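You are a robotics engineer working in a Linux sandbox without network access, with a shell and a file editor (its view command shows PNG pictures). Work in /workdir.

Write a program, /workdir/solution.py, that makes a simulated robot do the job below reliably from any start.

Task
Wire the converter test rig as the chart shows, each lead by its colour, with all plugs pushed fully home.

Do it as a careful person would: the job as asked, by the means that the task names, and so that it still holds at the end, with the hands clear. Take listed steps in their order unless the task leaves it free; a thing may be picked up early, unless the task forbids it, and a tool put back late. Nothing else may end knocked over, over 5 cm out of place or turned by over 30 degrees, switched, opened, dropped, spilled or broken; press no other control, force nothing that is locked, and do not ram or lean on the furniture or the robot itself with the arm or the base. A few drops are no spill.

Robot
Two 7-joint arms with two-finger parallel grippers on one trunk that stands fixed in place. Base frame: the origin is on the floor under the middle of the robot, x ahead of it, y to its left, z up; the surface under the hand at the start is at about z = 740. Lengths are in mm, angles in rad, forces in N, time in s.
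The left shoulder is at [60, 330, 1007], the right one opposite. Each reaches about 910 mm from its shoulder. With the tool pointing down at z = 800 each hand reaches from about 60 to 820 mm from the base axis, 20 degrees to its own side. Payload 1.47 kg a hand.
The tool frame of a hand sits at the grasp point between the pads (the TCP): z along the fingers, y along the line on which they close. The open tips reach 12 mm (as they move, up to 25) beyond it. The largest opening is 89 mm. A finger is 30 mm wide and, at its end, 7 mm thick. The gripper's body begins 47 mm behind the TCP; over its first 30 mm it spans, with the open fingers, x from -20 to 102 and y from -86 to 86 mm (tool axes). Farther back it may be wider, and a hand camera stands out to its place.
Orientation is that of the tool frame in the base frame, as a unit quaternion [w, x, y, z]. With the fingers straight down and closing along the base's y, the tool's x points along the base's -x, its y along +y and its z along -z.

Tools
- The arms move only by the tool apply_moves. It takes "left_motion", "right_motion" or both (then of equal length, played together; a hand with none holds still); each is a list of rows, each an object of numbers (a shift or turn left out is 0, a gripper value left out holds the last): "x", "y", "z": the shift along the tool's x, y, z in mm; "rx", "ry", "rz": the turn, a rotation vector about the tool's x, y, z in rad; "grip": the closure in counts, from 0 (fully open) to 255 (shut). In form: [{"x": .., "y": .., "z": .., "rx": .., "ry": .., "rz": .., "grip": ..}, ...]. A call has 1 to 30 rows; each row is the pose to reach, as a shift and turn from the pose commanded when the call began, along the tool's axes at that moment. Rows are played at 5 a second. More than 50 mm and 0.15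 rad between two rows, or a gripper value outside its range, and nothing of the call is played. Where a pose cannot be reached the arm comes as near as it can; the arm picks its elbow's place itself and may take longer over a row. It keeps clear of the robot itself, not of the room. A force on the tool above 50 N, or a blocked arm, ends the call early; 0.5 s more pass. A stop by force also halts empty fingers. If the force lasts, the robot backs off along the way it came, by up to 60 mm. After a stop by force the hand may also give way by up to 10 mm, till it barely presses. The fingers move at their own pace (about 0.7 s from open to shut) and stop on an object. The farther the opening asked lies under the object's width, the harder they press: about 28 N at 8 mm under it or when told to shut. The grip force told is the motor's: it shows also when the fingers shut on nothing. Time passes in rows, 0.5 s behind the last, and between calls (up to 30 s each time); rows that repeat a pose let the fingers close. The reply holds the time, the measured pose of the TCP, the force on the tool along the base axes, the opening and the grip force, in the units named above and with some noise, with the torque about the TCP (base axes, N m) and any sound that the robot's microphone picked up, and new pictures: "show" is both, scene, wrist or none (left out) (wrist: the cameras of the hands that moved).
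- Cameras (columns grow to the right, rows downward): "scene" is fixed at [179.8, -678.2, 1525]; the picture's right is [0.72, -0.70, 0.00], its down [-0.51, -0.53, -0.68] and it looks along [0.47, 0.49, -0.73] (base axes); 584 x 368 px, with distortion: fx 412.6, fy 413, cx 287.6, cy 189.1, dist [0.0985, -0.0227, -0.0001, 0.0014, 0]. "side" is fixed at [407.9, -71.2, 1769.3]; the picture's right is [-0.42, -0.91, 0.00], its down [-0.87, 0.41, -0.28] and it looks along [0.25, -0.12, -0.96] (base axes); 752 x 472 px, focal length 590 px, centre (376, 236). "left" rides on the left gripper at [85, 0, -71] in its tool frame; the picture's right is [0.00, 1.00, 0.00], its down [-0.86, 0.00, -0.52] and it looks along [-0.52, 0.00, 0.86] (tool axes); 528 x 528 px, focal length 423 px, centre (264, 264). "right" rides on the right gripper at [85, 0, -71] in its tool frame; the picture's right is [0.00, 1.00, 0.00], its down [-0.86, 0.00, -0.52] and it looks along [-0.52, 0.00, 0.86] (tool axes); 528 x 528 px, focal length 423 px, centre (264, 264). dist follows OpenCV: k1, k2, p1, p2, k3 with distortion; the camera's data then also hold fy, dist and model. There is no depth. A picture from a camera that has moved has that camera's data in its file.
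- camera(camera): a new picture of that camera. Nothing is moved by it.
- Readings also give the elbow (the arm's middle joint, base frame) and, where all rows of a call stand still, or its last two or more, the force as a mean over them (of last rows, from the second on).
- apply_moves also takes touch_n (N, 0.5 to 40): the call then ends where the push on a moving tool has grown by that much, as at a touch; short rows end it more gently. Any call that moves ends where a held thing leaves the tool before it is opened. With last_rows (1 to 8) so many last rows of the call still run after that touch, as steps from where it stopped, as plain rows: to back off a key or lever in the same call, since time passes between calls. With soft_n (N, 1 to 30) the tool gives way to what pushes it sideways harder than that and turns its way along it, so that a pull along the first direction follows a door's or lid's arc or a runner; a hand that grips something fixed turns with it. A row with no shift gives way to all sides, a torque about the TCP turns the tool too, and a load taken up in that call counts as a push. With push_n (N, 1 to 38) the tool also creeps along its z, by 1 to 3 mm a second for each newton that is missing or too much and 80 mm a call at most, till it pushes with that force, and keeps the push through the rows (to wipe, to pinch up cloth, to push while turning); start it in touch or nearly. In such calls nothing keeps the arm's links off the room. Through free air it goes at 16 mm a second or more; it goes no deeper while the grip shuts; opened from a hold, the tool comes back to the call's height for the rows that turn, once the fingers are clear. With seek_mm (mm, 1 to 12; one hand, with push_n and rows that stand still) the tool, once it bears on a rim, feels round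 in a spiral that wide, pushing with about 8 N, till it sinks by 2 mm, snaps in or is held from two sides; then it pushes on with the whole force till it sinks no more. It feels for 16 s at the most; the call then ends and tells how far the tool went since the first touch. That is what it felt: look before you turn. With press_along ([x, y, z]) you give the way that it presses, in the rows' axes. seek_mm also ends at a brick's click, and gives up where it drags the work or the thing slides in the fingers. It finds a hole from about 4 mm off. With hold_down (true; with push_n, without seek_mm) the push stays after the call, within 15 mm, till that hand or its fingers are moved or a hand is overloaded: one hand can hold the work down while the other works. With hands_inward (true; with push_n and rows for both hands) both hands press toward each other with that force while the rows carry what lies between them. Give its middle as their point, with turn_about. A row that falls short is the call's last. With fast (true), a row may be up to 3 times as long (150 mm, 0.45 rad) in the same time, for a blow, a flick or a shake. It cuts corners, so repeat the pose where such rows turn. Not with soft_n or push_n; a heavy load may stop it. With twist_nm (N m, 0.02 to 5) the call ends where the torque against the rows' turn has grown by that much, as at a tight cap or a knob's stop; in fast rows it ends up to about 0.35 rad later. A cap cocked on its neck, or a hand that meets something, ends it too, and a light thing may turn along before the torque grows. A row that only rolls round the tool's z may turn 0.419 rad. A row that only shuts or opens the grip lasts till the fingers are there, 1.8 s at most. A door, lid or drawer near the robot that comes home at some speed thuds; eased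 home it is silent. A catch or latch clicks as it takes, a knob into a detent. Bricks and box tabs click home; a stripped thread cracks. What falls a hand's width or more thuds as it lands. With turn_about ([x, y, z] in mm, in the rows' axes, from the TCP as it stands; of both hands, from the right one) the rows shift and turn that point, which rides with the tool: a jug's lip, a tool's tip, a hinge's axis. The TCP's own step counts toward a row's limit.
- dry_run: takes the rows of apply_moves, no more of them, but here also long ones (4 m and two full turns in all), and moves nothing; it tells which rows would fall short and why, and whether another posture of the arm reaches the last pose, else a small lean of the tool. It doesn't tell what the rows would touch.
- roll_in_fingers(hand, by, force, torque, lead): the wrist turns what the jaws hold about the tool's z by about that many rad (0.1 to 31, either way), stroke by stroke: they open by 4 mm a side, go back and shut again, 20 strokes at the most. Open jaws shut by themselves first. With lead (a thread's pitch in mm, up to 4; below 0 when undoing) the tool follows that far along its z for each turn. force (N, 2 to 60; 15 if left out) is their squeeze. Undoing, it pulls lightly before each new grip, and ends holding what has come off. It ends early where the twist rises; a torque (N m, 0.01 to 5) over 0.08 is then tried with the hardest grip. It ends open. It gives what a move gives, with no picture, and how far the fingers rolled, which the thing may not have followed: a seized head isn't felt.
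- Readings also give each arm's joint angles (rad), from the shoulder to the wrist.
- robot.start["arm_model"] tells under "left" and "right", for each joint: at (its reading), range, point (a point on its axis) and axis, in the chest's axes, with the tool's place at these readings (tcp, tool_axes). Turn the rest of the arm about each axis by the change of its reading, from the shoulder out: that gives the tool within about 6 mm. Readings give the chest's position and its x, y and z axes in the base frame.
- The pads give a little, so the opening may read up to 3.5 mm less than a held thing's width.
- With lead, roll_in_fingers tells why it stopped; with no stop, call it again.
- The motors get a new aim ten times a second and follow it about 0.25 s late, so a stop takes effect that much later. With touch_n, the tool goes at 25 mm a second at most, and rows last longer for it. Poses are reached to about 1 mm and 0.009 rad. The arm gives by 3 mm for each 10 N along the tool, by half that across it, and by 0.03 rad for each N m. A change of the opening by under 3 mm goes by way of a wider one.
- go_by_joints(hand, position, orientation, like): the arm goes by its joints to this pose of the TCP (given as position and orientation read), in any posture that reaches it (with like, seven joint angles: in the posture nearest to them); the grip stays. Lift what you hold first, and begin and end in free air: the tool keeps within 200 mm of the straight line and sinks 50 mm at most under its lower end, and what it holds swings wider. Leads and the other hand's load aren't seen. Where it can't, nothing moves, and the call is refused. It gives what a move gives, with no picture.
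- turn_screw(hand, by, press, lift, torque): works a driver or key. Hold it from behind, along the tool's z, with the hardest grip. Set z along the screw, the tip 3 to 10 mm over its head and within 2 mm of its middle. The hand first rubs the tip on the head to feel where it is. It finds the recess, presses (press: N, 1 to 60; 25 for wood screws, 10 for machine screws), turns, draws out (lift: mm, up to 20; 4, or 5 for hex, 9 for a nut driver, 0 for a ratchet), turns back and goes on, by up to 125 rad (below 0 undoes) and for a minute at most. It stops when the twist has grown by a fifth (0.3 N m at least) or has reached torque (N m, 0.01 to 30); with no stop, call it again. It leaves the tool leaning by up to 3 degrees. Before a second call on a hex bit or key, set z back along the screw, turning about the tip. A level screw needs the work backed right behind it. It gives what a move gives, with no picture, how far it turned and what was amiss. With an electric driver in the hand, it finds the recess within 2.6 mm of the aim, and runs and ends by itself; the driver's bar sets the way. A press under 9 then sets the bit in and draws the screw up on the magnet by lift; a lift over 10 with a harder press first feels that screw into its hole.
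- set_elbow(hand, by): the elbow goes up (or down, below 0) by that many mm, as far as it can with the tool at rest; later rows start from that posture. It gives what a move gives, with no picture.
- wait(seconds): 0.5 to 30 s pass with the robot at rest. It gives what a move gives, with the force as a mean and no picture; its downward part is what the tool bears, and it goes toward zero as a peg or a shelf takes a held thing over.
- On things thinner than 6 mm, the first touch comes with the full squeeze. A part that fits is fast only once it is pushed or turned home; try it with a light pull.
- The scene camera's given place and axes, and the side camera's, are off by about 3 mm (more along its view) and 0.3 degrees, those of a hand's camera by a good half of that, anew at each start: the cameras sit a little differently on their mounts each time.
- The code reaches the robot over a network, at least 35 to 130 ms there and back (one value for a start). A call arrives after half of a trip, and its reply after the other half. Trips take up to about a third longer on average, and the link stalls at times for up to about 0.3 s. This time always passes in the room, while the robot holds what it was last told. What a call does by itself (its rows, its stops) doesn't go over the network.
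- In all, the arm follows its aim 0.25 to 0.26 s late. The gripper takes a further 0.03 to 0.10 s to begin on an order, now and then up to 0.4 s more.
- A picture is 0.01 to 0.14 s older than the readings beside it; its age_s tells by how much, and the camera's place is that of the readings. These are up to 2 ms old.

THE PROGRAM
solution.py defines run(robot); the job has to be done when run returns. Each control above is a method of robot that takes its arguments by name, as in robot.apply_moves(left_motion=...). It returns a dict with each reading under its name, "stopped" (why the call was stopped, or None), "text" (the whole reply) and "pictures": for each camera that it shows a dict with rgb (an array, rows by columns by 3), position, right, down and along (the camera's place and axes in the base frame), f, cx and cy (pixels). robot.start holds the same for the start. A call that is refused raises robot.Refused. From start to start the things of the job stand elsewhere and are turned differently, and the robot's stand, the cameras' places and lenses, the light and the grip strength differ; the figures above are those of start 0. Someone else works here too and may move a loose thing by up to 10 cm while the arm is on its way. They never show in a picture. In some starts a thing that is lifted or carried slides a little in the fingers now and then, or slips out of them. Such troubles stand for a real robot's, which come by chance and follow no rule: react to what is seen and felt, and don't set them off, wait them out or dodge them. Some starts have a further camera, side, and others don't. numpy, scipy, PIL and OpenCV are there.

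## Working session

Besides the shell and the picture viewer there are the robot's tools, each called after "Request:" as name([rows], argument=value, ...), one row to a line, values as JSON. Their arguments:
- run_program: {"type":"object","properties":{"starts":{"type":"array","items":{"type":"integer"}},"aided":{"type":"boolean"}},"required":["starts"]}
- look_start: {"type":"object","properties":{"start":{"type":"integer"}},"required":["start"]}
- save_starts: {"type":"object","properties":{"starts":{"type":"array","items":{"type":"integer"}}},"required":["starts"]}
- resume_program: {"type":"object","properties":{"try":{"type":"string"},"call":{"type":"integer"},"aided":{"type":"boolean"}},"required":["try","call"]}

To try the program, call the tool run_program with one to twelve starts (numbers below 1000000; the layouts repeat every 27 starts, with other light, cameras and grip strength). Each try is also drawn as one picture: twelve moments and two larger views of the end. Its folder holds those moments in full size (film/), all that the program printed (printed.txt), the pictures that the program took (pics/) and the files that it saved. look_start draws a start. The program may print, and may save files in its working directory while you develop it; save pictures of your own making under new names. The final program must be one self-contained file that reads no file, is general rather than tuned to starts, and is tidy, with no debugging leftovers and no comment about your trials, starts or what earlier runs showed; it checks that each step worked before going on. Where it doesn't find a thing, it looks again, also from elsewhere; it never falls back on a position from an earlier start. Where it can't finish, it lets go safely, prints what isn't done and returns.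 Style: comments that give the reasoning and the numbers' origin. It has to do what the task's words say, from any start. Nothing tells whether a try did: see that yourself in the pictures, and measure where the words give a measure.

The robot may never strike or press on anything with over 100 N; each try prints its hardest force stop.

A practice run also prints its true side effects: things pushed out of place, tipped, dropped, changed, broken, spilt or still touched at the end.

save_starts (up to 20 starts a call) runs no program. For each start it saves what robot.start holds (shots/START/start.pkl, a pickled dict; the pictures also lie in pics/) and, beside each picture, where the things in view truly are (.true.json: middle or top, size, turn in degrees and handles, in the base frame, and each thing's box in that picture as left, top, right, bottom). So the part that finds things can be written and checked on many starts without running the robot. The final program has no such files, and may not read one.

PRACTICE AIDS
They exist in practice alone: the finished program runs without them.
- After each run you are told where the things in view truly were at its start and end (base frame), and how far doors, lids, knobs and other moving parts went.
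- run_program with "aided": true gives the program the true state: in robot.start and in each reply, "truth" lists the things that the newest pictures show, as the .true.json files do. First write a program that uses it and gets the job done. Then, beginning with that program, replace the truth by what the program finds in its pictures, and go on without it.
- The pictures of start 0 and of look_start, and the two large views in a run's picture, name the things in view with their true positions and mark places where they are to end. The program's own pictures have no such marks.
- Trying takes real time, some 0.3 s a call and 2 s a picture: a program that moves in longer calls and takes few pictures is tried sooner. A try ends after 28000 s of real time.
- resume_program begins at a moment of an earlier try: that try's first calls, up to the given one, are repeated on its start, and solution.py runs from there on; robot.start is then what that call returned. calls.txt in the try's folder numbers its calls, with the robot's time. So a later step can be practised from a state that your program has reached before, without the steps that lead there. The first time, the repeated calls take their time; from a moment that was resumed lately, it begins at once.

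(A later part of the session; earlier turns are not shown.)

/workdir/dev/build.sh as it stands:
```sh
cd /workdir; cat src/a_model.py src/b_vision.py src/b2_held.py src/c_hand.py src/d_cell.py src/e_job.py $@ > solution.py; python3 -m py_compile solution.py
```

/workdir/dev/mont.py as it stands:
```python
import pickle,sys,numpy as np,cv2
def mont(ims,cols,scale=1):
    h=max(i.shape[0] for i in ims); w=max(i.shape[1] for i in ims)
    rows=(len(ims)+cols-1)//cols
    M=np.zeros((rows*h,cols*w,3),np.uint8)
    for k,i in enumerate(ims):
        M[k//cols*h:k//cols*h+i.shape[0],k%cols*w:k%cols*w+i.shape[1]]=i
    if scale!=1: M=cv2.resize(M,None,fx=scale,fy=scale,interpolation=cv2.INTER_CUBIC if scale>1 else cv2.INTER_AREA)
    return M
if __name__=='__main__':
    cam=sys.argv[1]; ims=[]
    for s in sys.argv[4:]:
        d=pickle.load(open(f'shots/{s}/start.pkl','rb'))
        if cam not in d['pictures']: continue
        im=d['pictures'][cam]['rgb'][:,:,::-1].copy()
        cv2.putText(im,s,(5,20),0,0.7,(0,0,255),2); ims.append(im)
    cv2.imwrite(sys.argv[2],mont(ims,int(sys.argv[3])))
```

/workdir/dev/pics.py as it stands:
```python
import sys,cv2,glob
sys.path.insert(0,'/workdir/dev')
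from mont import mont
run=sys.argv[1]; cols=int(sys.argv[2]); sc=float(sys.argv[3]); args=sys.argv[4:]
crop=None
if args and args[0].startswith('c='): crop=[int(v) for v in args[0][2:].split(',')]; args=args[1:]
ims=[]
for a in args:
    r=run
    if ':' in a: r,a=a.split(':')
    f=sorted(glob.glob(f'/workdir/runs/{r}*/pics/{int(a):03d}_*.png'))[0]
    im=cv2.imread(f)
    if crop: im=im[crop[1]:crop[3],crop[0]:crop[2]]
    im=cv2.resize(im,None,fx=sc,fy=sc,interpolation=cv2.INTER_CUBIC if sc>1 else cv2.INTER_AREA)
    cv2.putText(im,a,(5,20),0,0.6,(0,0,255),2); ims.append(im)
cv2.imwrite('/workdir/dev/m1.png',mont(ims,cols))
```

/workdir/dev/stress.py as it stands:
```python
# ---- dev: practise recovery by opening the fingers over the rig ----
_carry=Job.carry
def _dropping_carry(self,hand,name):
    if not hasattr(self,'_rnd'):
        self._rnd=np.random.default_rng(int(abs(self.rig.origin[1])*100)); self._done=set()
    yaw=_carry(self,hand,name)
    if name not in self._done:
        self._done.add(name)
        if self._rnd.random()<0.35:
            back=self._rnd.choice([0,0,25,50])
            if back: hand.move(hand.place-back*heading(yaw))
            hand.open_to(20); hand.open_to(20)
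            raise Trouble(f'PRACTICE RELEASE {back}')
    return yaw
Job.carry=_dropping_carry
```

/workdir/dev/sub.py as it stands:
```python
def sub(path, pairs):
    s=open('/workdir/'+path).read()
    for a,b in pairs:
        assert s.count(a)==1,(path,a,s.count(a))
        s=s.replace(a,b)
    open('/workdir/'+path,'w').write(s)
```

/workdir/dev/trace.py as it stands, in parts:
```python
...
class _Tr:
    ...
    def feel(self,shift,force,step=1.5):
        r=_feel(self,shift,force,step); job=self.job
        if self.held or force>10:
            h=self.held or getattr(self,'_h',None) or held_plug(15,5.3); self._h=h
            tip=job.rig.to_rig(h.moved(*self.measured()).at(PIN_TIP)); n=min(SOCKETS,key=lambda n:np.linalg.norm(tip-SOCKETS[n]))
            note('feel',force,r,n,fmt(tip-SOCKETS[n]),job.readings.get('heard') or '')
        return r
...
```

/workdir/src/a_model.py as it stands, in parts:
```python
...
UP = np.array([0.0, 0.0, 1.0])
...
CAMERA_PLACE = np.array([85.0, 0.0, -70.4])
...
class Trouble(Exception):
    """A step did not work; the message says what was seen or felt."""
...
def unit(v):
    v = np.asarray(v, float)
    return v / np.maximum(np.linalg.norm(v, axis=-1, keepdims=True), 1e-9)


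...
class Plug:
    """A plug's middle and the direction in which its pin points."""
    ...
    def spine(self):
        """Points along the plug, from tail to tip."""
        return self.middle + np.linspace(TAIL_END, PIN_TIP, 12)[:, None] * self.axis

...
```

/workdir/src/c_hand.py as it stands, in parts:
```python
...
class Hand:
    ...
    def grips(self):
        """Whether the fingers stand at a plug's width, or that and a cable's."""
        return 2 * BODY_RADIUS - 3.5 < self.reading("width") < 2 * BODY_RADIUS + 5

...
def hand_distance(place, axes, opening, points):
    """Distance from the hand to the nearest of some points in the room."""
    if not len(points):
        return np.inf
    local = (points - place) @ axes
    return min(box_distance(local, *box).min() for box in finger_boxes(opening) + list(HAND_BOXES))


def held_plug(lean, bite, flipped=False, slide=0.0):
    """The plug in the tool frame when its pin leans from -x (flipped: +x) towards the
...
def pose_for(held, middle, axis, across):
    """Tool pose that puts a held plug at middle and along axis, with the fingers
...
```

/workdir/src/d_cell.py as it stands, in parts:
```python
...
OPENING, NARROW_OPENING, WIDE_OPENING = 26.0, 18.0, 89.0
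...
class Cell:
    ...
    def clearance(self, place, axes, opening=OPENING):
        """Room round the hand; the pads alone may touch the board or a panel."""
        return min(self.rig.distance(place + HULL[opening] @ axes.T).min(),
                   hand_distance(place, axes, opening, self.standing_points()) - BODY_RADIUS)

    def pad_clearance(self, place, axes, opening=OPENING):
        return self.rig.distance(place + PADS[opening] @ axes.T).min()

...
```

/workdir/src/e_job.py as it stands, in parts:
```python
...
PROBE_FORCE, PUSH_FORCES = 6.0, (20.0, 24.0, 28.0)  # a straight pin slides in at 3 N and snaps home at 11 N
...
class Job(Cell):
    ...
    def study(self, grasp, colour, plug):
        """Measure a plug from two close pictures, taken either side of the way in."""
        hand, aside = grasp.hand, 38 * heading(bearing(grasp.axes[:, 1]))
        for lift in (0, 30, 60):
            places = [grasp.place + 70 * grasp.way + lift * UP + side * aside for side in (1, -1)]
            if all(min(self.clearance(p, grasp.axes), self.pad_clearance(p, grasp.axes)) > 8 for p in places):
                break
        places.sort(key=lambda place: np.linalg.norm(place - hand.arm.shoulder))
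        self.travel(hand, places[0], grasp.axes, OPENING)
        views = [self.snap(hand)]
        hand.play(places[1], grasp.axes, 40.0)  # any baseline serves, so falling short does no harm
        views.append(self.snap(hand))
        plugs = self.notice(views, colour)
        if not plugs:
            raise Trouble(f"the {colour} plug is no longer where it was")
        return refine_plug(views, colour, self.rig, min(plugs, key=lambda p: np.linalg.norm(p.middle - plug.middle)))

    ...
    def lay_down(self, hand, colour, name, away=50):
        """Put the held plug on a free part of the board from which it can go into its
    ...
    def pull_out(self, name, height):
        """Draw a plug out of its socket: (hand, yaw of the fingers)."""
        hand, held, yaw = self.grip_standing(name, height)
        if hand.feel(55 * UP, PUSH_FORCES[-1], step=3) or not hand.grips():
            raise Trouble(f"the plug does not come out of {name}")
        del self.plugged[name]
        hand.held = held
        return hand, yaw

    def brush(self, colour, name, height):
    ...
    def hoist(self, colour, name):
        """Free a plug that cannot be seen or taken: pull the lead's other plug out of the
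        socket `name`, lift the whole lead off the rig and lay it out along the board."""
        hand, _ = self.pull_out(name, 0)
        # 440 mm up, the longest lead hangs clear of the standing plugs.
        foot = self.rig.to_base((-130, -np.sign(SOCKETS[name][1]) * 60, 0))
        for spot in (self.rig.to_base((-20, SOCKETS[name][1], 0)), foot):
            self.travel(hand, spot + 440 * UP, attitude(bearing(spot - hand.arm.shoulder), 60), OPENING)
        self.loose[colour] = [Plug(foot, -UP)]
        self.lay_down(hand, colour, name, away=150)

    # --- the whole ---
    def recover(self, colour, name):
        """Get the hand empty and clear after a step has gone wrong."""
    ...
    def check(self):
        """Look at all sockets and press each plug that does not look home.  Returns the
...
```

```bash
cd /workdir && cat dev/tr.sh dev/notes.sh && grep -n "#" runs/018_start25/trace.txt | cut -c1-110 | sed -n 8,48p
```

```text
#!/bin/sh
# tr.sh RUN FROM TO [width]
f=$(ls -d /workdir/runs/$1*|head -1)/trace.txt
awk -v a=$2 -v b=$3 '$1+0>0{n=$1} n>=a&&n<=b' $f | sed "s/apply_moves/rows/; s/go_by_joints/joints/; s/, /,/g; s/; the commanded pose is now the measured one//; s/the force on the tool changed by as much as was asked/TOUCH/" | cut -c1-${4:-200}
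#!/bin/sh
# notes.sh RUN [pattern] [width]: the notes of a trace, with the call number
f=$(ls -d /workdir/runs/$1*|head -1)/trace.txt
awk '$1+0>0{n=$1} /^   [>#]/{print n, $0}' $f | sed 's/  */ /g; s/, /,/g; s/ (0s)//; s/CONVERTER/C/g; s/AMMETER/A/g' | grep -E "${2:-.}" | cut -c1-${3:-170}
321:   # The green plug has slid in the fingers.
343:   # The green plug is in CONVERTER OUT +.
382:   # The black plug is in SUPPLY -.
426:   # PRACTICE BRUSH
432:   # CONVERTER IN -: the plug does not come out of CONVERTER IN -.
477:   # The red plug is in SUPPLY +.
521:   # PRACTICE BRUSH
567:   # The red plug is in AMMETER A.
598:   # The blue plug has slid in the fingers.
620:   # The blue plug is in LOAD 2.
663:   # PRACTICE BRUSH
709:   # The blue plug is in CONVERTER OUT -.
729:   # CONVERTER IN -: the hand finds no room to take the plug.
741:   # CONVERTER IN -: the black plug is no longer where it was.
754:   # CONVERTER IN -: the black plug is no longer where it was.
760:   # Lifting the black lead clear.
767:   # CONVERTER IN -: the plug does not come out of SUPPLY -.
783:   # CONVERTER IN -: the black plug is no longer where it was.
796:   # CONVERTER IN -: the black plug is no longer where it was.
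809:   # CONVERTER IN -: the black plug is no longer where it was.
815:   # Lifting the black lead clear.
883:   # The black plug is in SUPPLY -.
891:   # CONVERTER IN -: the hand finds no room to take the plug.
897:   # CONVERTER IN -: the hand finds no room to take the plug.
922:   # CONVERTER IN -: the hand finds no room to take the plug.
928:   # CONVERTER IN -: the hand finds no room to take the plug.
934:   # CONVERTER IN -: the hand finds no room to take the plug.
938:   # Lifting the black lead clear.
999:   # The black plug is in SUPPLY -.
1031:   # Moving the black plug to a better place.
1078:   # The black plug is in CONVERTER IN -.
1103:   # The red plug has slid in the fingers.
1127:   # SUPPLY +: the red plug has not stayed in its socket.
1170:   # The red plug is in SUPPLY +.
1178:   # AMMETER A: the hand finds no room to take the plug.
1184:   # AMMETER A: the hand finds no room to take the plug.
1205:   # Moving the red plug to a better place.
1258:   # The red plug is in AMMETER A.
1271:   # All ten plugs are home.
```

```bash
cd /workdir && grep -n "def brush" -A14 src/e_job.py | head -20; awk '/PRACTICE BRUSH/{c++} c==3' runs/018_start25/trace.txt | head -16 | sed -E 's/q=\[[^]]*\] //' | cut -c1-330
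```

```text
438:    def brush(self, colour, name, height):
439-        """A cable under its shoulder keeps a plug from going home.  Pull the plug out, let
440-        its pin push whatever lies round the hole beyond the ring, and plug it in again."""
441-        self.brushed[name] += 1
442-        hand, yaw = self.pull_out(name, height)
443-        self.measure_hold(hand, self.snap(hand))
444-        over = self.rig.socket(name) + 1.2 * UP  # well under the top of a 3.5 mm cable
445-        hand.move(*upright_pose(hand.held, over + 10 * UP, yaw), step=15)
446-        for side, reach in itertools.product((0, 180, 90, 270), (0, RING_OUTER + 1.5)):
447-            hand.feel(upright_pose(hand.held, over + reach * heading(yaw + side), yaw)[0] - hand.place, 3, step=3)
448-        hand.move(hand.place + 30 * UP, step=15)
449-        self.insert(hand, colour, name)
450-
451-    def hoist(self, colour, name):
452-        """Free a plug that cannot be seen or taken: pull the lead's other plug out of the
   # PRACTICE BRUSH
287 go_by_joints L n=0 t=405.8 p=[537, -186, 835] e=1159 w=24.1 F=[-0.3, -0.6, 0.0]
288 apply_moves L n=14 t=409.1 p=[592, -182, 821] e=1129 w=24.1 F=[0.5, 0.4, 0.1]
289 apply_moves L n=2 t=410.3 p=[591, -182, 821] e=1129 w=12.4 F=[-0.1, -0.1, -0.2]
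290 apply_moves L n=19 t=413.1 p=[591, -183, 848] e=1145 w=0.1 F=[-0.4, -0.2, 0.1] {'stopped': 'stopped in row 11 (left hand): the held thing left the tool; the commanded pose is now the measured one', 'heard': 'pop'}
   > feel 28.0 True CONVERTER IN - [0.9, 0.2, 11.6] pop
   # CONVERTER IN -: the plug does not come out of CONVERTER IN -.
291 apply_moves L n=2 t=414.4 p=[591, -183, 847] e=1145 w=26.0 F=[0.6, -0.6, 0.2]
292 apply_moves L n=4 t=415.9 p=[548, -186, 858] e=1167 w=26.0 F=[-0.1, 0.4, 0.5]
   > search [P[-104.1  239.2    6. ] y-180 r0 s1.00, P[-105.3  279.3    6. ] y-179 r0 s1.00]  (0s)
   > plan [P[-104.1  239.2    6. ] y-180 r0 s1.00, G(l c0.9 lean15 o26 plug)]  (0s)
293 go_by_joints L n=0 t=418.0 p=[525, -36, 854] e=1224 w=26.0 F=[0.8, -0.1, -0.5]
294 go_by_joints L n=0 t=419.8 p=[503, 114, 848] e=1259 w=26.0 F=[-0.8, -0.1, 0.2]
295 camera left
296 apply_moves L n=2 t=420.9 p=[510, 41, 848] e=1235 w=26.0 F=[-0.3, -0.5, -0.2]
297 camera left
```

```bash
cd /workdir && sh dev/notes.sh 018_start25 'heights|check|hoist|#|search|push_home' 200 | awk '$1>470' | cut -c1-210
```

```text
479 > heights {SUPPLY +:-1.9,SUPPLY -:-2.0,A A:-0.8,A COM:-1.5,C IN +:-2.0,C IN -:inf,C OUT +:-1.2,C OUT -:-0.5,LOAD 1:-1.2,LOAD 2:-1.9} (10s)
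479 > check [[C IN -],False] (10s)
485 > search [P[-45.7 22.7 6. ] y58 r0 s0.84] (5s)
485 # C IN -: the hand finds no room to take the plug.
489 > search [P[-55.9 9.2 6. ] y-131 r0 s0.92] (4s)
494 # C IN -: the black plug is no longer where it was.
499 > search [P[-56.2 9. 6. ] y-131 r0 s0.91] (5s)
504 # C IN -: the black plug is no longer where it was.
509 # Lifting the black lead clear.
514 # C IN -: the plug does not come out of SUPPLY -.
522 > search [P[-56.4 9.3 6. ] y-132 r0 s0.90] (5s)
527 # C IN -: the black plug is no longer where it was.
532 > search [P[-56.3 9.2 6. ] y-132 r0 s0.91] (5s)
537 # C IN -: the black plug is no longer where it was.
542 > search [P[-56.5 9.4 6. ] y-132 r0 s0.90] (5s)
547 # C IN -: the black plug is no longer where it was.
552 # Lifting the black lead clear.
566 > hoist None (66s)
571 > search [P[-127.2 122.6 20.8] y91 r10 s0.89,P[-53.1 53.8 21.9] y-20 r-29 s0.86] (21s)
601 > push_home -1.2 ['snap'] (62s)
601 # The black plug is in SUPPLY -.
607 > search [P[-53.1 32.7 6. ] y-105 r0 s0.85] (11s)
607 # C IN -: the hand finds no room to take the plug.
611 > search [P[-53. 32.2 6. ] y-105 r0 s0.86] (8s)
611 # C IN -: the hand finds no room to take the plug.
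627 > heights {SUPPLY +:inf,SUPPLY -:-1.6,A A:inf,A COM:-1.8,C IN +:-2.0,C IN -:inf,C OUT +:-1.5,C OUT -:-2.0,LOAD 1:-0.8,LOAD 2:-1.6} (34s)
627 > check [[SUPPLY +,A A,C IN -],False] (34s)
632 > search [P[-53. 32.4 6. ] y-105 r0 s0.86] (10s)
632 # C IN -: the hand finds no room to take the plug.
636 > search [P[-53.1 32.6 6. ] y-105 r0 s0.87] (11s)
636 # C IN -: the hand finds no room to take the plug.
640 > search [P[-52.9 33.4 6. ] y-105 r0 s0.85] (10s)
640 # C IN -: the hand finds no room to take the plug.
643 # Lifting the black lead clear.
659 > hoist None (85s)
664 > search [P[-118.2 116.6 6. ] y117 r0 s0.95,P[-141.9 128. 6. ] y52 r0 s0.80] (9s)
687 > push_home -0.2 ['snap'] (26s)
687 # The black plug is in SUPPLY -.
702 > search [P[-64.7 -27.4 6. ] y-58 r0 s0.90] (23s)
713 # Moving the black plug to a better place.
722 > search [P[-121. 59.4 6. ] y-123 r0 s0.94] (9s)
745 > push_home -1.0 ['snap'] (23s)
745 # The black plug is in C IN -.
745 > search [P[-147.9 -6.7 6. ] y38 r0 s0.96,P[-55.2 -17.3 6. ] y-66 r0 s0.92]
760 # The red plug has slid in the fingers.
776 # SUPPLY +: the red plug has not stayed in its socket.
782 > search [P[-114.3 21.6 6. ] y98 r0 s1.00,P[-39. 60.4 25.6] y-133 r-55 s0.80] (23s)
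805 > push_home -0.2 ['snap'] (16s)
805 # The red plug is in SUPPLY +.
811 > search [P[-41.7 137.6 6. ] y108 r0 s0.86] (10s)
811 # A A: the hand finds no room to take the plug.
815 > search [P[-41.1 134.8 6. ] y106 r0 s0.90] (6s)
815 # A A: the hand finds no room to take the plug.
819 > search [P[-41.2 135.9 16.6] y105 r20 s0.88] (7s)
830 # Moving the red plug to a better place.
845 > search [P[-114.9 92.6 6. ] y131 r0 s0.98] (7s)
868 > push_home -0.2 ['snap'] (16s)
868 # The red plug is in A A.
875 > heights {SUPPLY +:-1.0,SUPPLY -:0.5,A A:-0.2,A COM:-1.5,C IN +:-2.0,C IN -:-1.0,C OUT +:-1.2,C OUT -:-2.0,LOAD 1:-1.2,LOAD 2:-2.0} (9s)
875 > check [[],False] (9s)
878 # All ten plugs are home.
```

View /workdir/runs/018_start25/film.png

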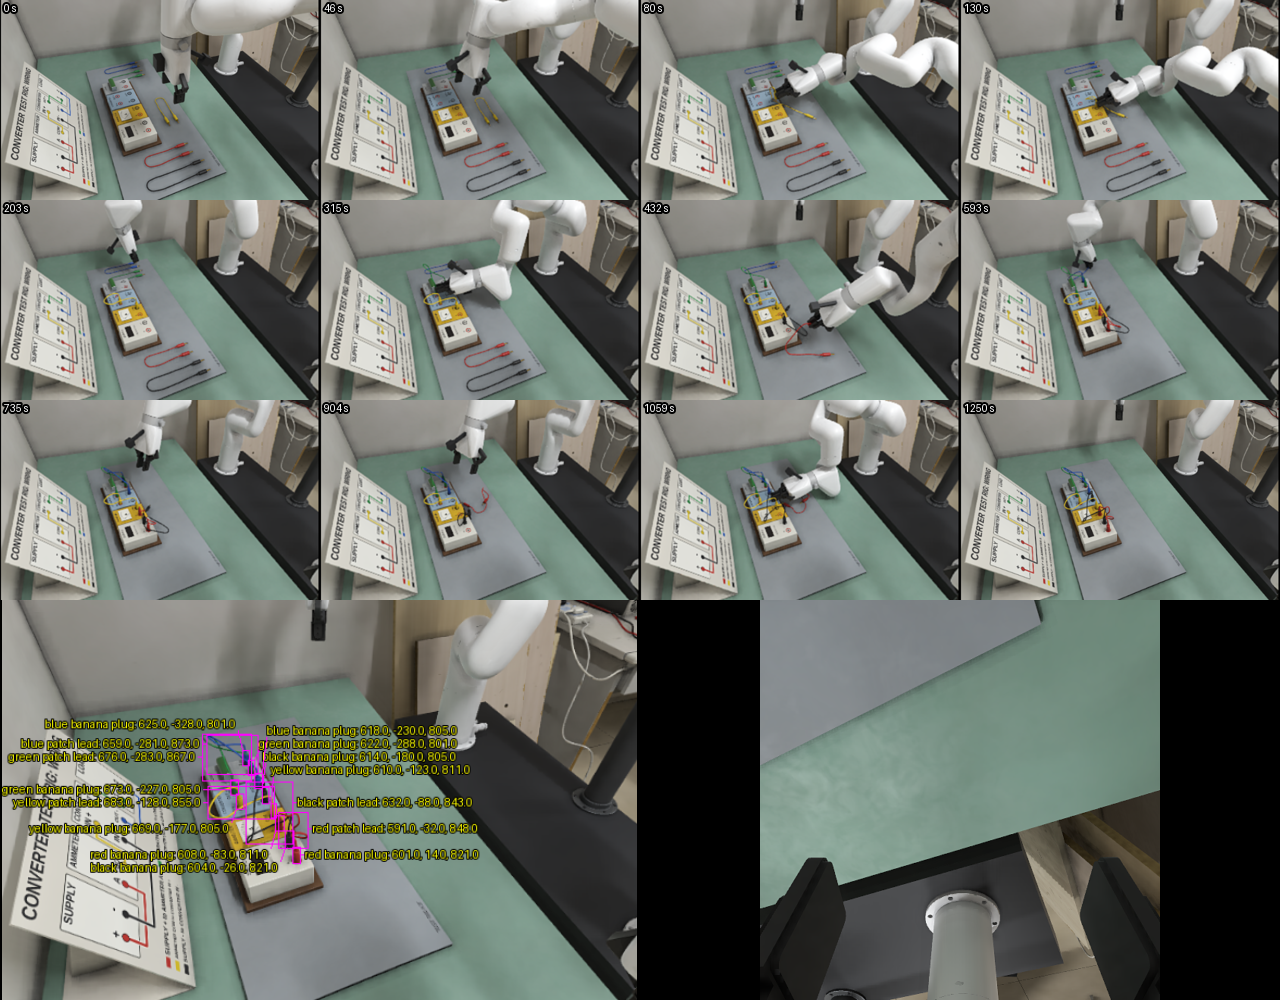

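```bash
cd /workdir/dev && cat t11.py | head -30; sh tr.sh 018_start25 486 494 150; sh tr.sh 018_start25 553 566 400 | grep -i "pop\|stopped\|>" | sed -E 's/q=\[[^]]*\] //' | cut -c1-260; python3 t11.py 3 0.75 018_start25:486-494 018_start25:604-607
```

```text
from off import *
# pics.py by call numbers: t11.py cols scale RUN:from-to ...
ims=[]
for a in sys.argv[3:]:
    r,rg=a.split(':'); lo,hi=map(int,(rg+'-'+rg).split('-')[:2]); R=Run(r)
    for i,p in R.pics.items():
        if lo<=p[4]<=hi:
            im=cv2.resize(cv2.imread(p[0]),None,fx=float(sys.argv[2]),fy=float(sys.argv[2]),interpolation=cv2.INTER_AREA); cv2.putText(im,f"{r[-3:]} n{p[4]} p{i}",(5,20),0,0.6,(0,0,255),2); ims.append(im)
cv2.imwrite('m1.png',mont(ims,int(sys.argv[1]))); print(len(ims))
486 joints R n=0 t=674.9 p=[522,-105,957] q=[0.31,-0.06,0.15,2.26,-0.04,0.6,0.11] e=1302 w=88.7 F=[0.2,-0.2,1.1]
487 camera right
488 joints R n=0 t=676.4 p=[521,-203,949] q=[0.29,-0.22,-0.02,2.56,0.21,0.27,-0.3] e=1305 w=88.7 F=[0.2,-0.5,0.6]
489 camera right
   > search [P[-55.9   9.2   6. ] y-131 r0 s0.92]  (4s)
   > plan [P[-55.9   9.2   6. ] y-131 r0 s0.92,G(r c8.2 lean-40 o18 MOVE)]  (1s)
490 rows R n=2 t=680.2 p=[521,-203,948] q=[0.29,-0.22,-0.02,2.56,0.2,0.27,-0.28] e=1305 w=25.6 F=[0.5,0.6,0.4]
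491 joints R n=0 t=682.9 p=[518,-137,848] q=[0.43,0.12,-0.05,2.41,1.59,0.34,-2.02] e=1291 w=25.6 F=[-0.7,-0.4,0.7]
492 camera right
493 rows R n=2 t=684.0 p=[578,-184,849] q=[0.33,0.23,-0.13,2.26,1.4,0.47,-1.95] e=1278 w=25.6 F=[0.4,-0.5,0.0]
494 camera right
   # CONVERTER IN -: the black plug is no longer where it was.
557 rows R n=19 t=787.8 p=[585,-39,892] e=1207 w=12.1 F=[-0.6,0.1,-2.0] {'heard': 'pop'}
   > feel 28.0 False SUPPLY - [0.8,0.6,38.3] pop
558 joints R n=0 t=790.1 p=[584,-33,1040] e=1293 w=12.1 F=[0.5,0.3,-0.1] {'heard': 'pop,pop'}
564 rows R n=12 t=801.1 p=[489,-60,779] e=1255 w=12.1 F=[-0.3,0.1,0.3] {'stopped': "stopped in row 12 (right hand): TOUCH; the commanded pose now lies on the row's line,as far along as the tool got"}
   > feel 3 True SUPPLY - [-127.7,16.0,-54.6] 
   > hoist None  (66s)
6
```

View /workdir/dev/m1.png

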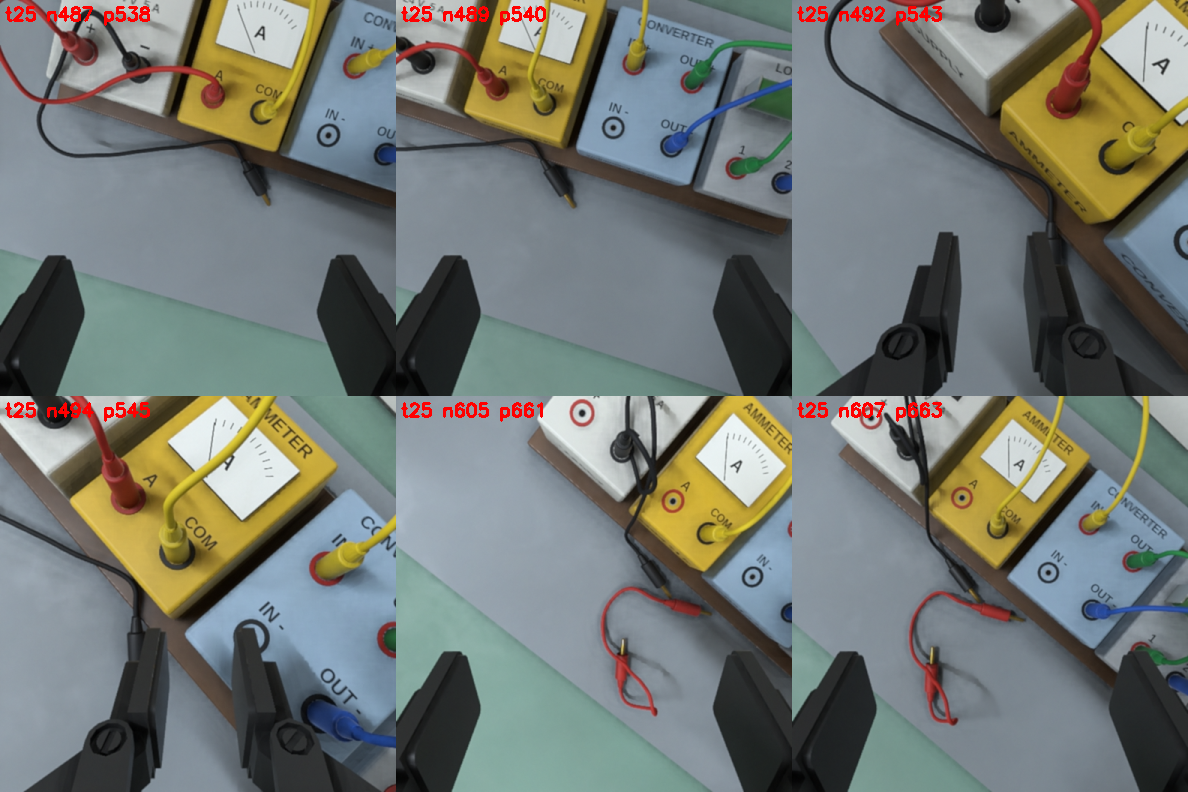

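```bash
cd /workdir/dev && cat > t26.py <<'E'
from off import *
def hidden(place,axes,plug):
    eye=place+axes@CAMERA_PLACE
    return np.mean([hand_distance(place,axes,OPENING,np.linspace(eye,p,30)[8:])<1 for p in plug.spine()])
plug=Plug((0,0,6),(1,0,0))
for lean,fl in ((15,0),(10,0),(20,0),(0,0),(0,1),(20,1),(35,0),(45,1),(55,0),(70,1),(75,0),(-20,0),(-40,0)):
    held=held_plug(lean,5.3,fl)
    for s in(1,-1):
        place,axes=pose_for(held,plug.middle,plug.axis,np.array([0,s,0.]))
        if axes[2,2]<0: break
    way=0.5*UP-unit(axes[:,2]-plug.axis*(plug.axis@axes[:,2])); way=unit(way-axes[:,1]*(way@axes[:,1]))
    print(lean,fl,[[round(hidden(place+70*way+lift*UP-back*axes[:,0]+38*axes[:,1],axes,plug),2) for lift in(0,30,60)] for back in(0,30,60)])
E
python3 t26.py
```

```text
15 0 [[0.0, 0.0, 0.0], [0.0, 0.0, 0.0], [0.0, 0.0, 0.0]]
10 0 [[0.0, 0.0, 0.0], [0.0, 0.0, 0.0], [0.0, 0.0, 0.0]]
20 0 [[0.0, 0.0, 0.0], [0.0, 0.0, 0.0], [0.0, 0.0, 0.0]]
0 0 [[0.0, 0.0, 0.0], [0.0, 0.0, 0.0], [0.0, 0.0, 0.0]]
0 1 [[0.0, 0.0, 0.0], [0.0, 0.0, 0.0], [0.0, 0.0, 0.0]]
20 1 [[0.08, 0.17, 0.0], [0.0, 0.0, 0.0], [0.0, 0.0, 0.0]]
35 0 [[0.0, 0.0, 0.0], [0.0, 0.0, 0.0], [0.0, 0.0, 0.0]]
45 1 [[0.75, 0.83, 1.0], [0.17, 0.5, 0.58], [0.0, 0.0, 0.17]]
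55 0 [[0.0, 0.0, 0.0], [0.0, 0.0, 0.0], [0.0, 0.0, 0.0]]
70 1 [[1.0, 1.0, 1.0], [0.83, 1.0, 1.0], [0.08, 0.67, 1.0]]
75 0 [[0.0, 0.0, 0.0], [0.0, 0.0, 0.0], [0.0, 0.0, 0.0]]
-20 0 [[0.33, 0.33, 0.17], [0.0, 0.0, 0.0], [0.0, 0.0, 0.0]]
-40 0 [[0.75, 0.83, 0.92], [0.17, 0.5, 0.5], [0.0, 0.0, 0.08]]
```

```bash
cd /workdir/dev && python3 - <<'E'
from sub import sub
sub('src/e_job.py',[
("""        for lift in (0, 30, 60):
            places = [grasp.place + 70 * grasp.way + lift * UP + side * aside for side in (1, -1)]
            if all(min(self.clearance(p, grasp.axes), self.pad_clearance(p, grasp.axes)) > 8 for p in places):
                break
        places.sort(key=lambda place: np.linalg.norm(place - hand.arm.shoulder))
""","""
        def drawback(place):
            sights = np.linspace(place + grasp.axes @ CAMERA_PLACE, plug.spine(), 30)[8:]
            hidden = np.mean([hand_distance(place, grasp.axes, OPENING, sights[:, k]) < 1 for k in range(sights.shape[1])])
            return hidden + 3 * (min(self.clearance(place, grasp.axes), self.pad_clearance(place, grasp.axes)) < 8)

        # Drawn back along its x, the hand gets its fingers out of the camera's way.
        middles = [grasp.place + 70 * grasp.way + lift * UP - back * grasp.axes[:, 0]
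                   for back in (0, 30, 60) for lift in (0, 30, 60)]
        middle = min(middles, key=lambda m: drawback(m + aside) + drawback(m - aside))
        places = sorted((middle + aside, middle - aside), key=lambda place: np.linalg.norm(place - hand.arm.shoulder))
"""),
("""        if hand.feel(55 * UP, PUSH_FORCES[-1], step=3) or not hand.grips():
            raise Trouble(f"the plug does not come out of {name}")
        del self.plugged[name]
        hand.held = held
        return hand, yaw
""","""        stopped = hand.feel(55 * UP, PUSH_FORCES[-1], step=3)
        if "pop" in hand.sounds or hand.grips() and not stopped:
            del self.plugged[name]
            hand.held = held
        if stopped or not hand.grips():
            raise Trouble(f"the plug does not come out of {name} with the fingers")
        return hand, yaw
"""),
("""        self.lay_down(hand, colour, name, away=150)
""","""        self.lay_down(hand, colour, name, away=150)
        if hand.sounds.count("pop") > 1:  # it has caught another lead and pulled that out too
            self.check()
"""),
])
E
grep -n "def check" -A24 ../src/e_job.py | head -5; cd .. && sh dev/build.sh dev/trace.py dev/stress.py
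```

```text
533:    def check(self):
534-        """Look at all sockets and press each plug that does not look home.  Returns the
535-        sockets that are not done and whether a hand has touched any plug."""
536-        faults, touched = [], False
537-        for name, height in self.heights().items():
```

```bash
cd /workdir/dev && sh tr.sh 018_start25 757 777 260 | sed -E 's/q=\[[^]]*\] //; s/e=[0-9]+ //' | cut -c1-170; python3 t11.py 4 0.6 018_start25:752-777
```

```text
757 joints R n=0 t=1080.7 p=[500,-40,869] w=12.3 F=[0.1,0.3,-0.6]
758 joints R n=0 t=1082.1 p=[513,24,886] w=12.3 F=[-0.1,0.3,0.0]
759 joints R n=0 t=1083.2 p=[572,17,885] w=12.3 F=[0.0,0.2,-0.4]
   > carry -6.2  (21s)
760 camera right
   > fit_held [held[-4.2 -0.3 30.8] lean14.8/-0.04,[[263.4,374.8],[268.8,297.1],[262.6,385.8]]]
   > has_slipped True  (0s)
   # The red plug has slid in the fingers.
761 rows R n=1 t=1084.4 p=[573,29,895] w=12.3 F=[-0.3,0.2,0.4]
762 camera right
763 rows R n=1 t=1085.4 p=[570,5,895] w=12.3 F=[-1.1,1.6,0.1]
764 camera right
   > fit_held [held[-4.3 -0.3 30.7] lean14.6/-0.04,[[263.6,374.8],[268.5,299.3],[262.9,386.3]]]
765 joints R n=0 t=1086.6 p=[573,16,885] w=12.3 F=[-0.4,0.5,-1.2]
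   > carry -6.2  (6s)
766 camera right
   > fit_held [held[-4.1 -0.3 30.8] lean14.1/-0.04,[[263.5,374.4],[268.8,296.9],[262.7,386.2]]]
   > has_slipped False  (0s)
767 rows R n=2 t=1087.8 p=[572,17,856] w=12.3 F=[0.0,0.0,0.0]
768 rows R n=18 t=1091.2 p=[572,18,841] w=12.3 F=[-0.2,-0.8,0.7] {'stopped': "stopped in row 14 (right hand): TOUCH; the commanded pose now lies on the row's line,as far 
   > feel 6.0 True SUPPLY + [0.5,0.8,-8.3] 
   > find_hole True  (17s)
769 rows R n=17 t=1093.6 p=[575,17,840] w=12.1 F=[0.0,-0.1,-0.3] {'stopped': "stopped in row 9 (right hand): TOUCH; the commanded pose now lies on the row's line,as far a
   > feel 20.0 True SUPPLY + [3.8,0.1,-9.3] 
770 rows R n=2 t=1094.8 p=[575,17,840] w=24.5 F=[-0.4,0.1,-0.2]
771 rows R n=1 t=1095.6 p=[576,17,842] w=24.5 F=[0.1,0.1,0.1]
772 rows R n=2 t=1101.3 p=[576,17,842] w=3.2 F=[-0.5,-0.5,0.8]
773 rows R n=2 t=1102.5 p=[576,17,843] w=24.5 F=[0.2,-0.7,1.6]
774 rows R n=3 t=1103.8 p=[532,22,851] w=24.5 F=[0.1,0.1,-0.1]
775 camera right
776 joints R n=0 t=1104.8 p=[501,25,881] w=24.5 F=[-0.6,-1.1,-0.9]
   # SUPPLY +: the red plug has not stayed in its socket.
777 joints R n=0 t=1106.9 p=[513,-55,919] w=24.5 F=[0.1,-0.6,-0.5]
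6
```

View /workdir/dev/m1.png

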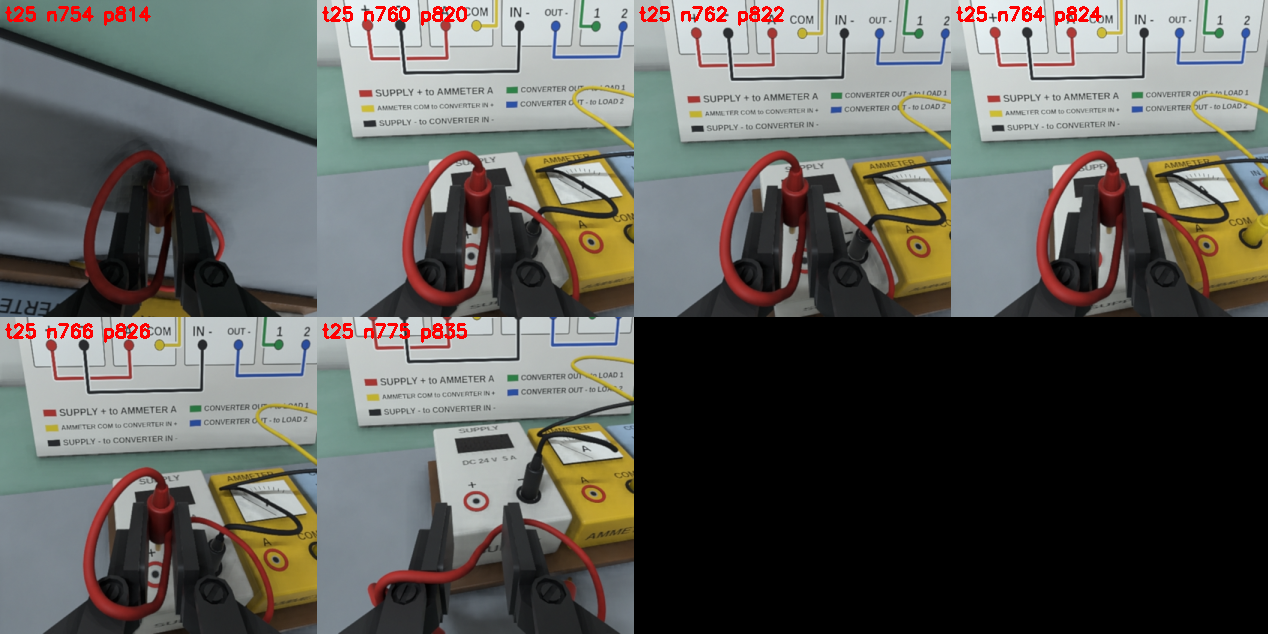

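Request:
run_program(starts=[16,19,6])

```text
start 16: the program ran to its end; ended at 2121 s after 1311 calls; force stops 0; side effects: none; picture: runs/019_start16/film.png
truly, at the start (base frame, mm): red patch lead middle [666.0, 111.0, 751.0]; red banana plug middle [573.0, 88.0, 754.0], turned -91.0 degrees; red banana plug middle [572.0, 128.0, 754.0], turned 93.0 degrees; yellow patch lead middle [559.0, -137.0, 751.0]; yellow banana plug middle [537.0, -44.0, 754.0], turned 178.0 degrees; yellow banana plug middle [577.0, -43.0, 754.0], turned 5.0 degrees; black patch lead middle [663.0, 195.0, 750.0]; black banana plug middle [550.0, 172.0, 754.0], turned -89.0 degrees; black banana plug middle [549.0, 212.0, 754.0], turned 92.0 degrees; green patch lead middle [682.0, -409.0, 751.0]; green banana plug middle [589.0, -432.0, 754.0], turned -95.0 degrees; green banana plug middle [588.0, -392.0, 754.0], turned 97.0 degrees; blue patch lead middle [690.0, -494.0, 751.0]; blue banana plug middle [592.0, -517.0, 754.0], turned -90.0 degrees; blue banana plug middle [591.0, -477.0, 754.0], turned -89.0 degrees
truly, at the end (base frame, mm): red patch lead middle [676.0, 4.0, 842.0]; red banana plug middle [680.0, 21.0, 821.0], turned -10.0 degrees; red banana plug middle [683.0, -76.0, 811.0], turned -47.0 degrees; yellow patch lead middle [610.0, -151.0, 788.0]; yellow banana plug middle [684.0, -116.0, 811.0], turned 61.0 degrees; yellow banana plug middle [590.0, -149.0, 754.0], turned 48.0 degrees; black patch lead middle [661.0, -92.0, 818.0]; black banana plug middle [681.0, -19.0, 820.0], turned 46.0 degrees; black banana plug middle [686.0, -174.0, 804.0], turned -159.0 degrees; green patch lead middle [744.0, -278.0, 867.0]; green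 banana plug middle [742.0, -222.0, 805.0], turned 25.0 degrees; green banana plug middle [689.0, -282.0, 801.0], turned 10.0 degrees; blue patch lead middle [705.0, -278.0, 888.0]; blue banana plug middle [687.0, -224.0, 805.0], turned 24.0 degrees; blue banana plug middle [690.0, -322.0, 801.0], turned 18.0 degrees
ER COM.
CONVERTER IN +: the hand finds no room to take the plug.
CONVERTER IN +: the hand finds no room to take the plug.
CONVERTER IN +: the hand finds no room to take the plug.
Lifting the yellow lead clear.
The yellow plug is in AMMETER COM.
The green plug is in LOAD 1.
The green plug has slid in the fingers.
The green plug is in CONVERTER OUT +.
SUPPLY -: PRACTICE RELEASE 0.
The black plug is in SUPPLY -.
CONVERTER IN -: the hand finds no room to take the plug.
CONVERTER IN -: the hand finds no room to take the plug.
CONVERTER IN -: the hand finds no room to take the plug.
Lifting the black lead clear.
SUPPLY -: the right hand stopped on its way: stopped (right hand): the held thing left the tool.
The black plug is in SUPPLY -.
CONVERTER IN -: PRACTICE RELEASE 50.
CONVERTER IN -: the black plug looks different each time.
CONVERTER IN -: the hand finds no room to take the plug.
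Moving the black plug to a better place.
The black plug has slid in the fingers.
The black plug is in CONVERTER IN -.
The red plug is in SUPPLY +.
The red plug is in AMMETER A.
The blue plug is in LOAD 2.
CONVERTER OUT -: PRACTICE RELEASE 25.
CONVERTER OUT -: the blue plug looks different each time.
The blue plug is in CONVERTER OUT -.
Moving the yellow plug to a better place.
CONVERTER IN +: the yellow plug looks different each time.
Moving the yellow plug to a better place.
Moving the yellow plug to a better place.
CONVERTER IN +: the right hand stopped on its way: stopped (right hand): the held thing left the tool.
Moving the yellow plug to a better place.
CONVERTER IN +: the yellow plug looks different each time.
CONVERTER IN +: the yellow plug looks different each time.
CONVERTER IN +: the yellow plug looks different each time.
Lifting the yellow lead clear.
The yellow plug is in AMMETER COM.
Moving the yellow plug to a better place.
Moving the yellow plug to a better place.
Moving the yellow plug to a better place.
Moving the yellow plug to a better place.
Moving the yellow plug to a better place.
CONVERTER IN +: the fingers shut to 5.5 mm, not on the yellow plug.
Moving the yellow plug to a better place.
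CONVERTER IN +: the right hand stopped on its way: stopped (right hand): the held thing left the tool.
CONVERTER IN +: the yellow plug looks different each time.
CONVERTER IN +: the fingers met something 8 mm short of the yellow plug.
Moving the yellow plug to a better place.
CONVERTER IN +: the fingers met something 7 mm short of the yellow plug.
Not done: CONVERTER IN +

start 19: the program ran to its end; ended at 1266 s after 840 calls; force stops 0; side effects: none; picture: runs/019_start19/film.png
truly, at the start (base frame, mm): red patch lead middle [690.0, 89.0, 751.0]; red banana plug middle [598.0, 67.0, 754.0], turned -92.0 degrees; red banana plug middle [597.0, 107.0, 754.0], turned 92.0 degrees; yellow patch lead middle [582.0, -157.0, 751.0]; yellow banana plug middle [560.0, -64.0, 754.0], turned 178.0 degrees; yellow banana plug middle [600.0, -63.0, 754.0], turned 5.0 degrees; black patch lead middle [689.0, 174.0, 750.0]; black banana plug middle [575.0, 152.0, 754.0], turned -89.0 degrees; black banana plug middle [574.0, 192.0, 754.0], turned 92.0 degrees; green patch lead middle [704.0, -430.0, 751.0]; green banana plug middle [611.0, -453.0, 754.0], turned -95.0 degrees; green banana plug middle [610.0, -413.0, 754.0], turned 97.0 degrees; blue patch lead middle [711.0, -515.0, 751.0]; blue banana plug middle [613.0, -538.0, 754.0], turned -90.0 degrees; blue banana plug middle [612.0, -498.0, 754.0], turned -89.0 degrees; test rig kit board middle [683.0, -171.0, 744.0], turned -89.0 degrees
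truly, at the end (base frame, mm): red patch lead middle [703.0, -22.0, 839.0]; red banana plug middle [704.0, 0.0, 821.0], turned -15.0 degrees; red banana plug middle [707.0, -97.0, 811.0], turned -63.0 degrees; yellow patch lead middle [745.0, -171.0, 837.0]; yellow banana plug middle [764.0, -194.0, 805.0], turned 179.0 degrees; yellow banana plug middle [708.0, -137.0, 811.0], turned -59.0 degrees; black patch lead middle [705.0, -113.0, 826.0]; black banana plug middle [709.0, -195.0, 805.0], turned 36.0 degrees; black banana plug middle [705.0, -40.0, 820.0], turned 11.0 degrees; green patch lead middle [735.0, -294.0, 828.0]; green banana plug middle [765.0, -244.0, 805.0], turned 149.0 degrees; green banana plug middle [712.0, -303.0, 801.0], turned 74.0 degrees; blue patch lead middle [746.0, -298.0, 878.0]; blue banana plug middle [711.0, -245.0, 805.0], turned 60.0 degrees; blue banana plug middle [713.0, -343.0, 801.0], turned 9.0 degrees
The yellow plug is in AMMETER COM.
CONVERTER IN +: PRACTICE RELEASE 0.
CONVERTER IN +: the hand finds no room to take the plug.
CONVERTER IN +: the yellow plug looks different each time.
CONVERTER IN +: the hand finds no room to take the plug.
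Lifting the yellow lead clear.
Moving the yellow plug to a better place.
The yellow plug has slid in the fingers.
The yellow plug has slid in the fingers.
AMMETER COM: the plug has slid out of its place in the fingers.
AMMETER COM: the yellow plug is no longer where it was.
Moving the yellow plug to a better place.
The yellow plug is in AMMETER COM.
Moving the yellow plug to a better place.
Moving the yellow plug to a better place.
The yellow plug is in CONVERTER IN +.
LOAD 1: PRACTICE RELEASE 0.
The green plug is in LOAD 1.
The green plug has slid in the fingers.
The green plug is in CONVERTER OUT +.
SUPPLY -: PRACTICE RELEASE 50.
The black plug is in SUPPLY -.
CONVERTER IN -: the hand finds no room to take the plug.
CONVERTER IN -: the hand finds no room to take the plug.
CONVERTER IN -: the hand finds no room to take the plug.
Lifting the black lead clear.
The black plug is in SUPPLY -.
Moving the black plug to a better place.
CONVERTER IN -: PRACTICE RELEASE 50.
The black plug is in CONVERTER IN -.
The red plug is in SUPPLY +.
The plug in AMMETER A stands 2.25 mm proud and is plugged in anew.
The red plug is in AMMETER A.
The blue plug is in LOAD 2.
The blue plug is in CONVERTER OUT -.
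All ten plugs are home.

start 6: the program ran to its end; ended at 824 s after 571 calls; force stops 0; side effects: none; picture: runs/019_start6/film.png
truly, at the start (base frame, mm): red patch lead middle [680.0, 17.0, 751.0]; red banana plug middle [585.0, 4.0, 754.0], turned -97.0 degrees; red banana plug middle [588.0, 44.0, 754.0], turned 87.0 degrees; yellow patch lead middle [548.0, -218.0, 751.0]; yellow banana plug middle [535.0, -124.0, 754.0], turned 173.0 degrees; yellow banana plug middle [575.0, -126.0, 754.0], turned -1.0 degrees; black patch lead middle [686.0, 102.0, 750.0]; black banana plug middle [571.0, 90.0, 754.0], turned -95.0 degrees; black banana plug middle [574.0, 130.0, 754.0], turned 86.0 degrees; green patch lead middle [643.0, -501.0, 751.0]; green banana plug middle [548.0, -515.0, 754.0], turned -101.0 degrees; green banana plug middle [551.0, -475.0, 754.0], turned 91.0 degrees; blue patch lead middle [642.0, -586.0, 751.0]; blue banana plug middle [542.0, -600.0, 754.0], turned -95.0 degrees; blue banana plug middle [545.0, -560.0, 754.0], turned -95.0 degrees; test rig kit board middle [647.0, -241.0, 744.0], turned -94.0 degrees
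truly, at the end (base frame, mm): red patch lead middle [686.0, -93.0, 841.0]; red banana plug middle [685.0, -73.0, 821.0], turned -18.0 degrees; red banana plug middle [678.0, -170.0, 811.0], turned -64.0 degrees; yellow patch lead middle [736.0, -223.0, 865.0]; yellow banana plug middle [675.0, -210.0, 811.0], turned 106.0 degrees; yellow banana plug middle [726.0, -272.0, 805.0], turned -29.0 degrees; black patch lead middle [707.0, -173.0, 843.0]; black banana plug middle [671.0, -268.0, 805.0], turned -157.0 degrees; black banana plug middle [682.0, -113.0, 821.0], turned 39.0 degrees; green patch lead middle [716.0, -375.0, 871.0]; green banana plug middle [722.0, -322.0, 805.0], turned 25.0 degrees; green banana plug middle [663.0, -376.0, 801.0], turned 3.0 degrees; blue patch lead middle [698.0, -374.0, 878.0]; blue banana plug middle [668.0, -318.0, 805.0], turned 45.0 degrees; blue banana plug middle [661.0, -416.0, 801.0], turned 0.0 degrees; test rig kit board middle [648.0, -241.0, 744.0], turned -94.0 degrees
AMMETER COM: PRACTICE RELEASE 0.
The yellow plug is in AMMETER COM.
Moving the yellow plug to a better place.
The yellow plug is in CONVERTER IN +.
The green plug is in LOAD 1.
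The green plug is in CONVERTER OUT +.
SUPPLY -: PRACTICE RELEASE 25.
The black plug has slid in the fingers.
The black plug is in SUPPLY -.
CONVERTER IN -: the hand finds no room to take the plug.
CONVERTER IN -: the hand finds no room to take the plug.
CONVERTER IN -: the hand finds no room to take the plug.
Lifting the black lead clear.
The plug in SUPPLY - stands 2.75 mm proud and is plugged in anew.
The black plug is in SUPPLY -.
Moving the black plug to a better place.
The black plug is in CONVERTER IN -.
The red plug is in SUPPLY +.
The red plug is in AMMETER A.
The blue plug is in LOAD 2.
The blue plug is in CONVERTER OUT -.
All ten plugs are home.
```

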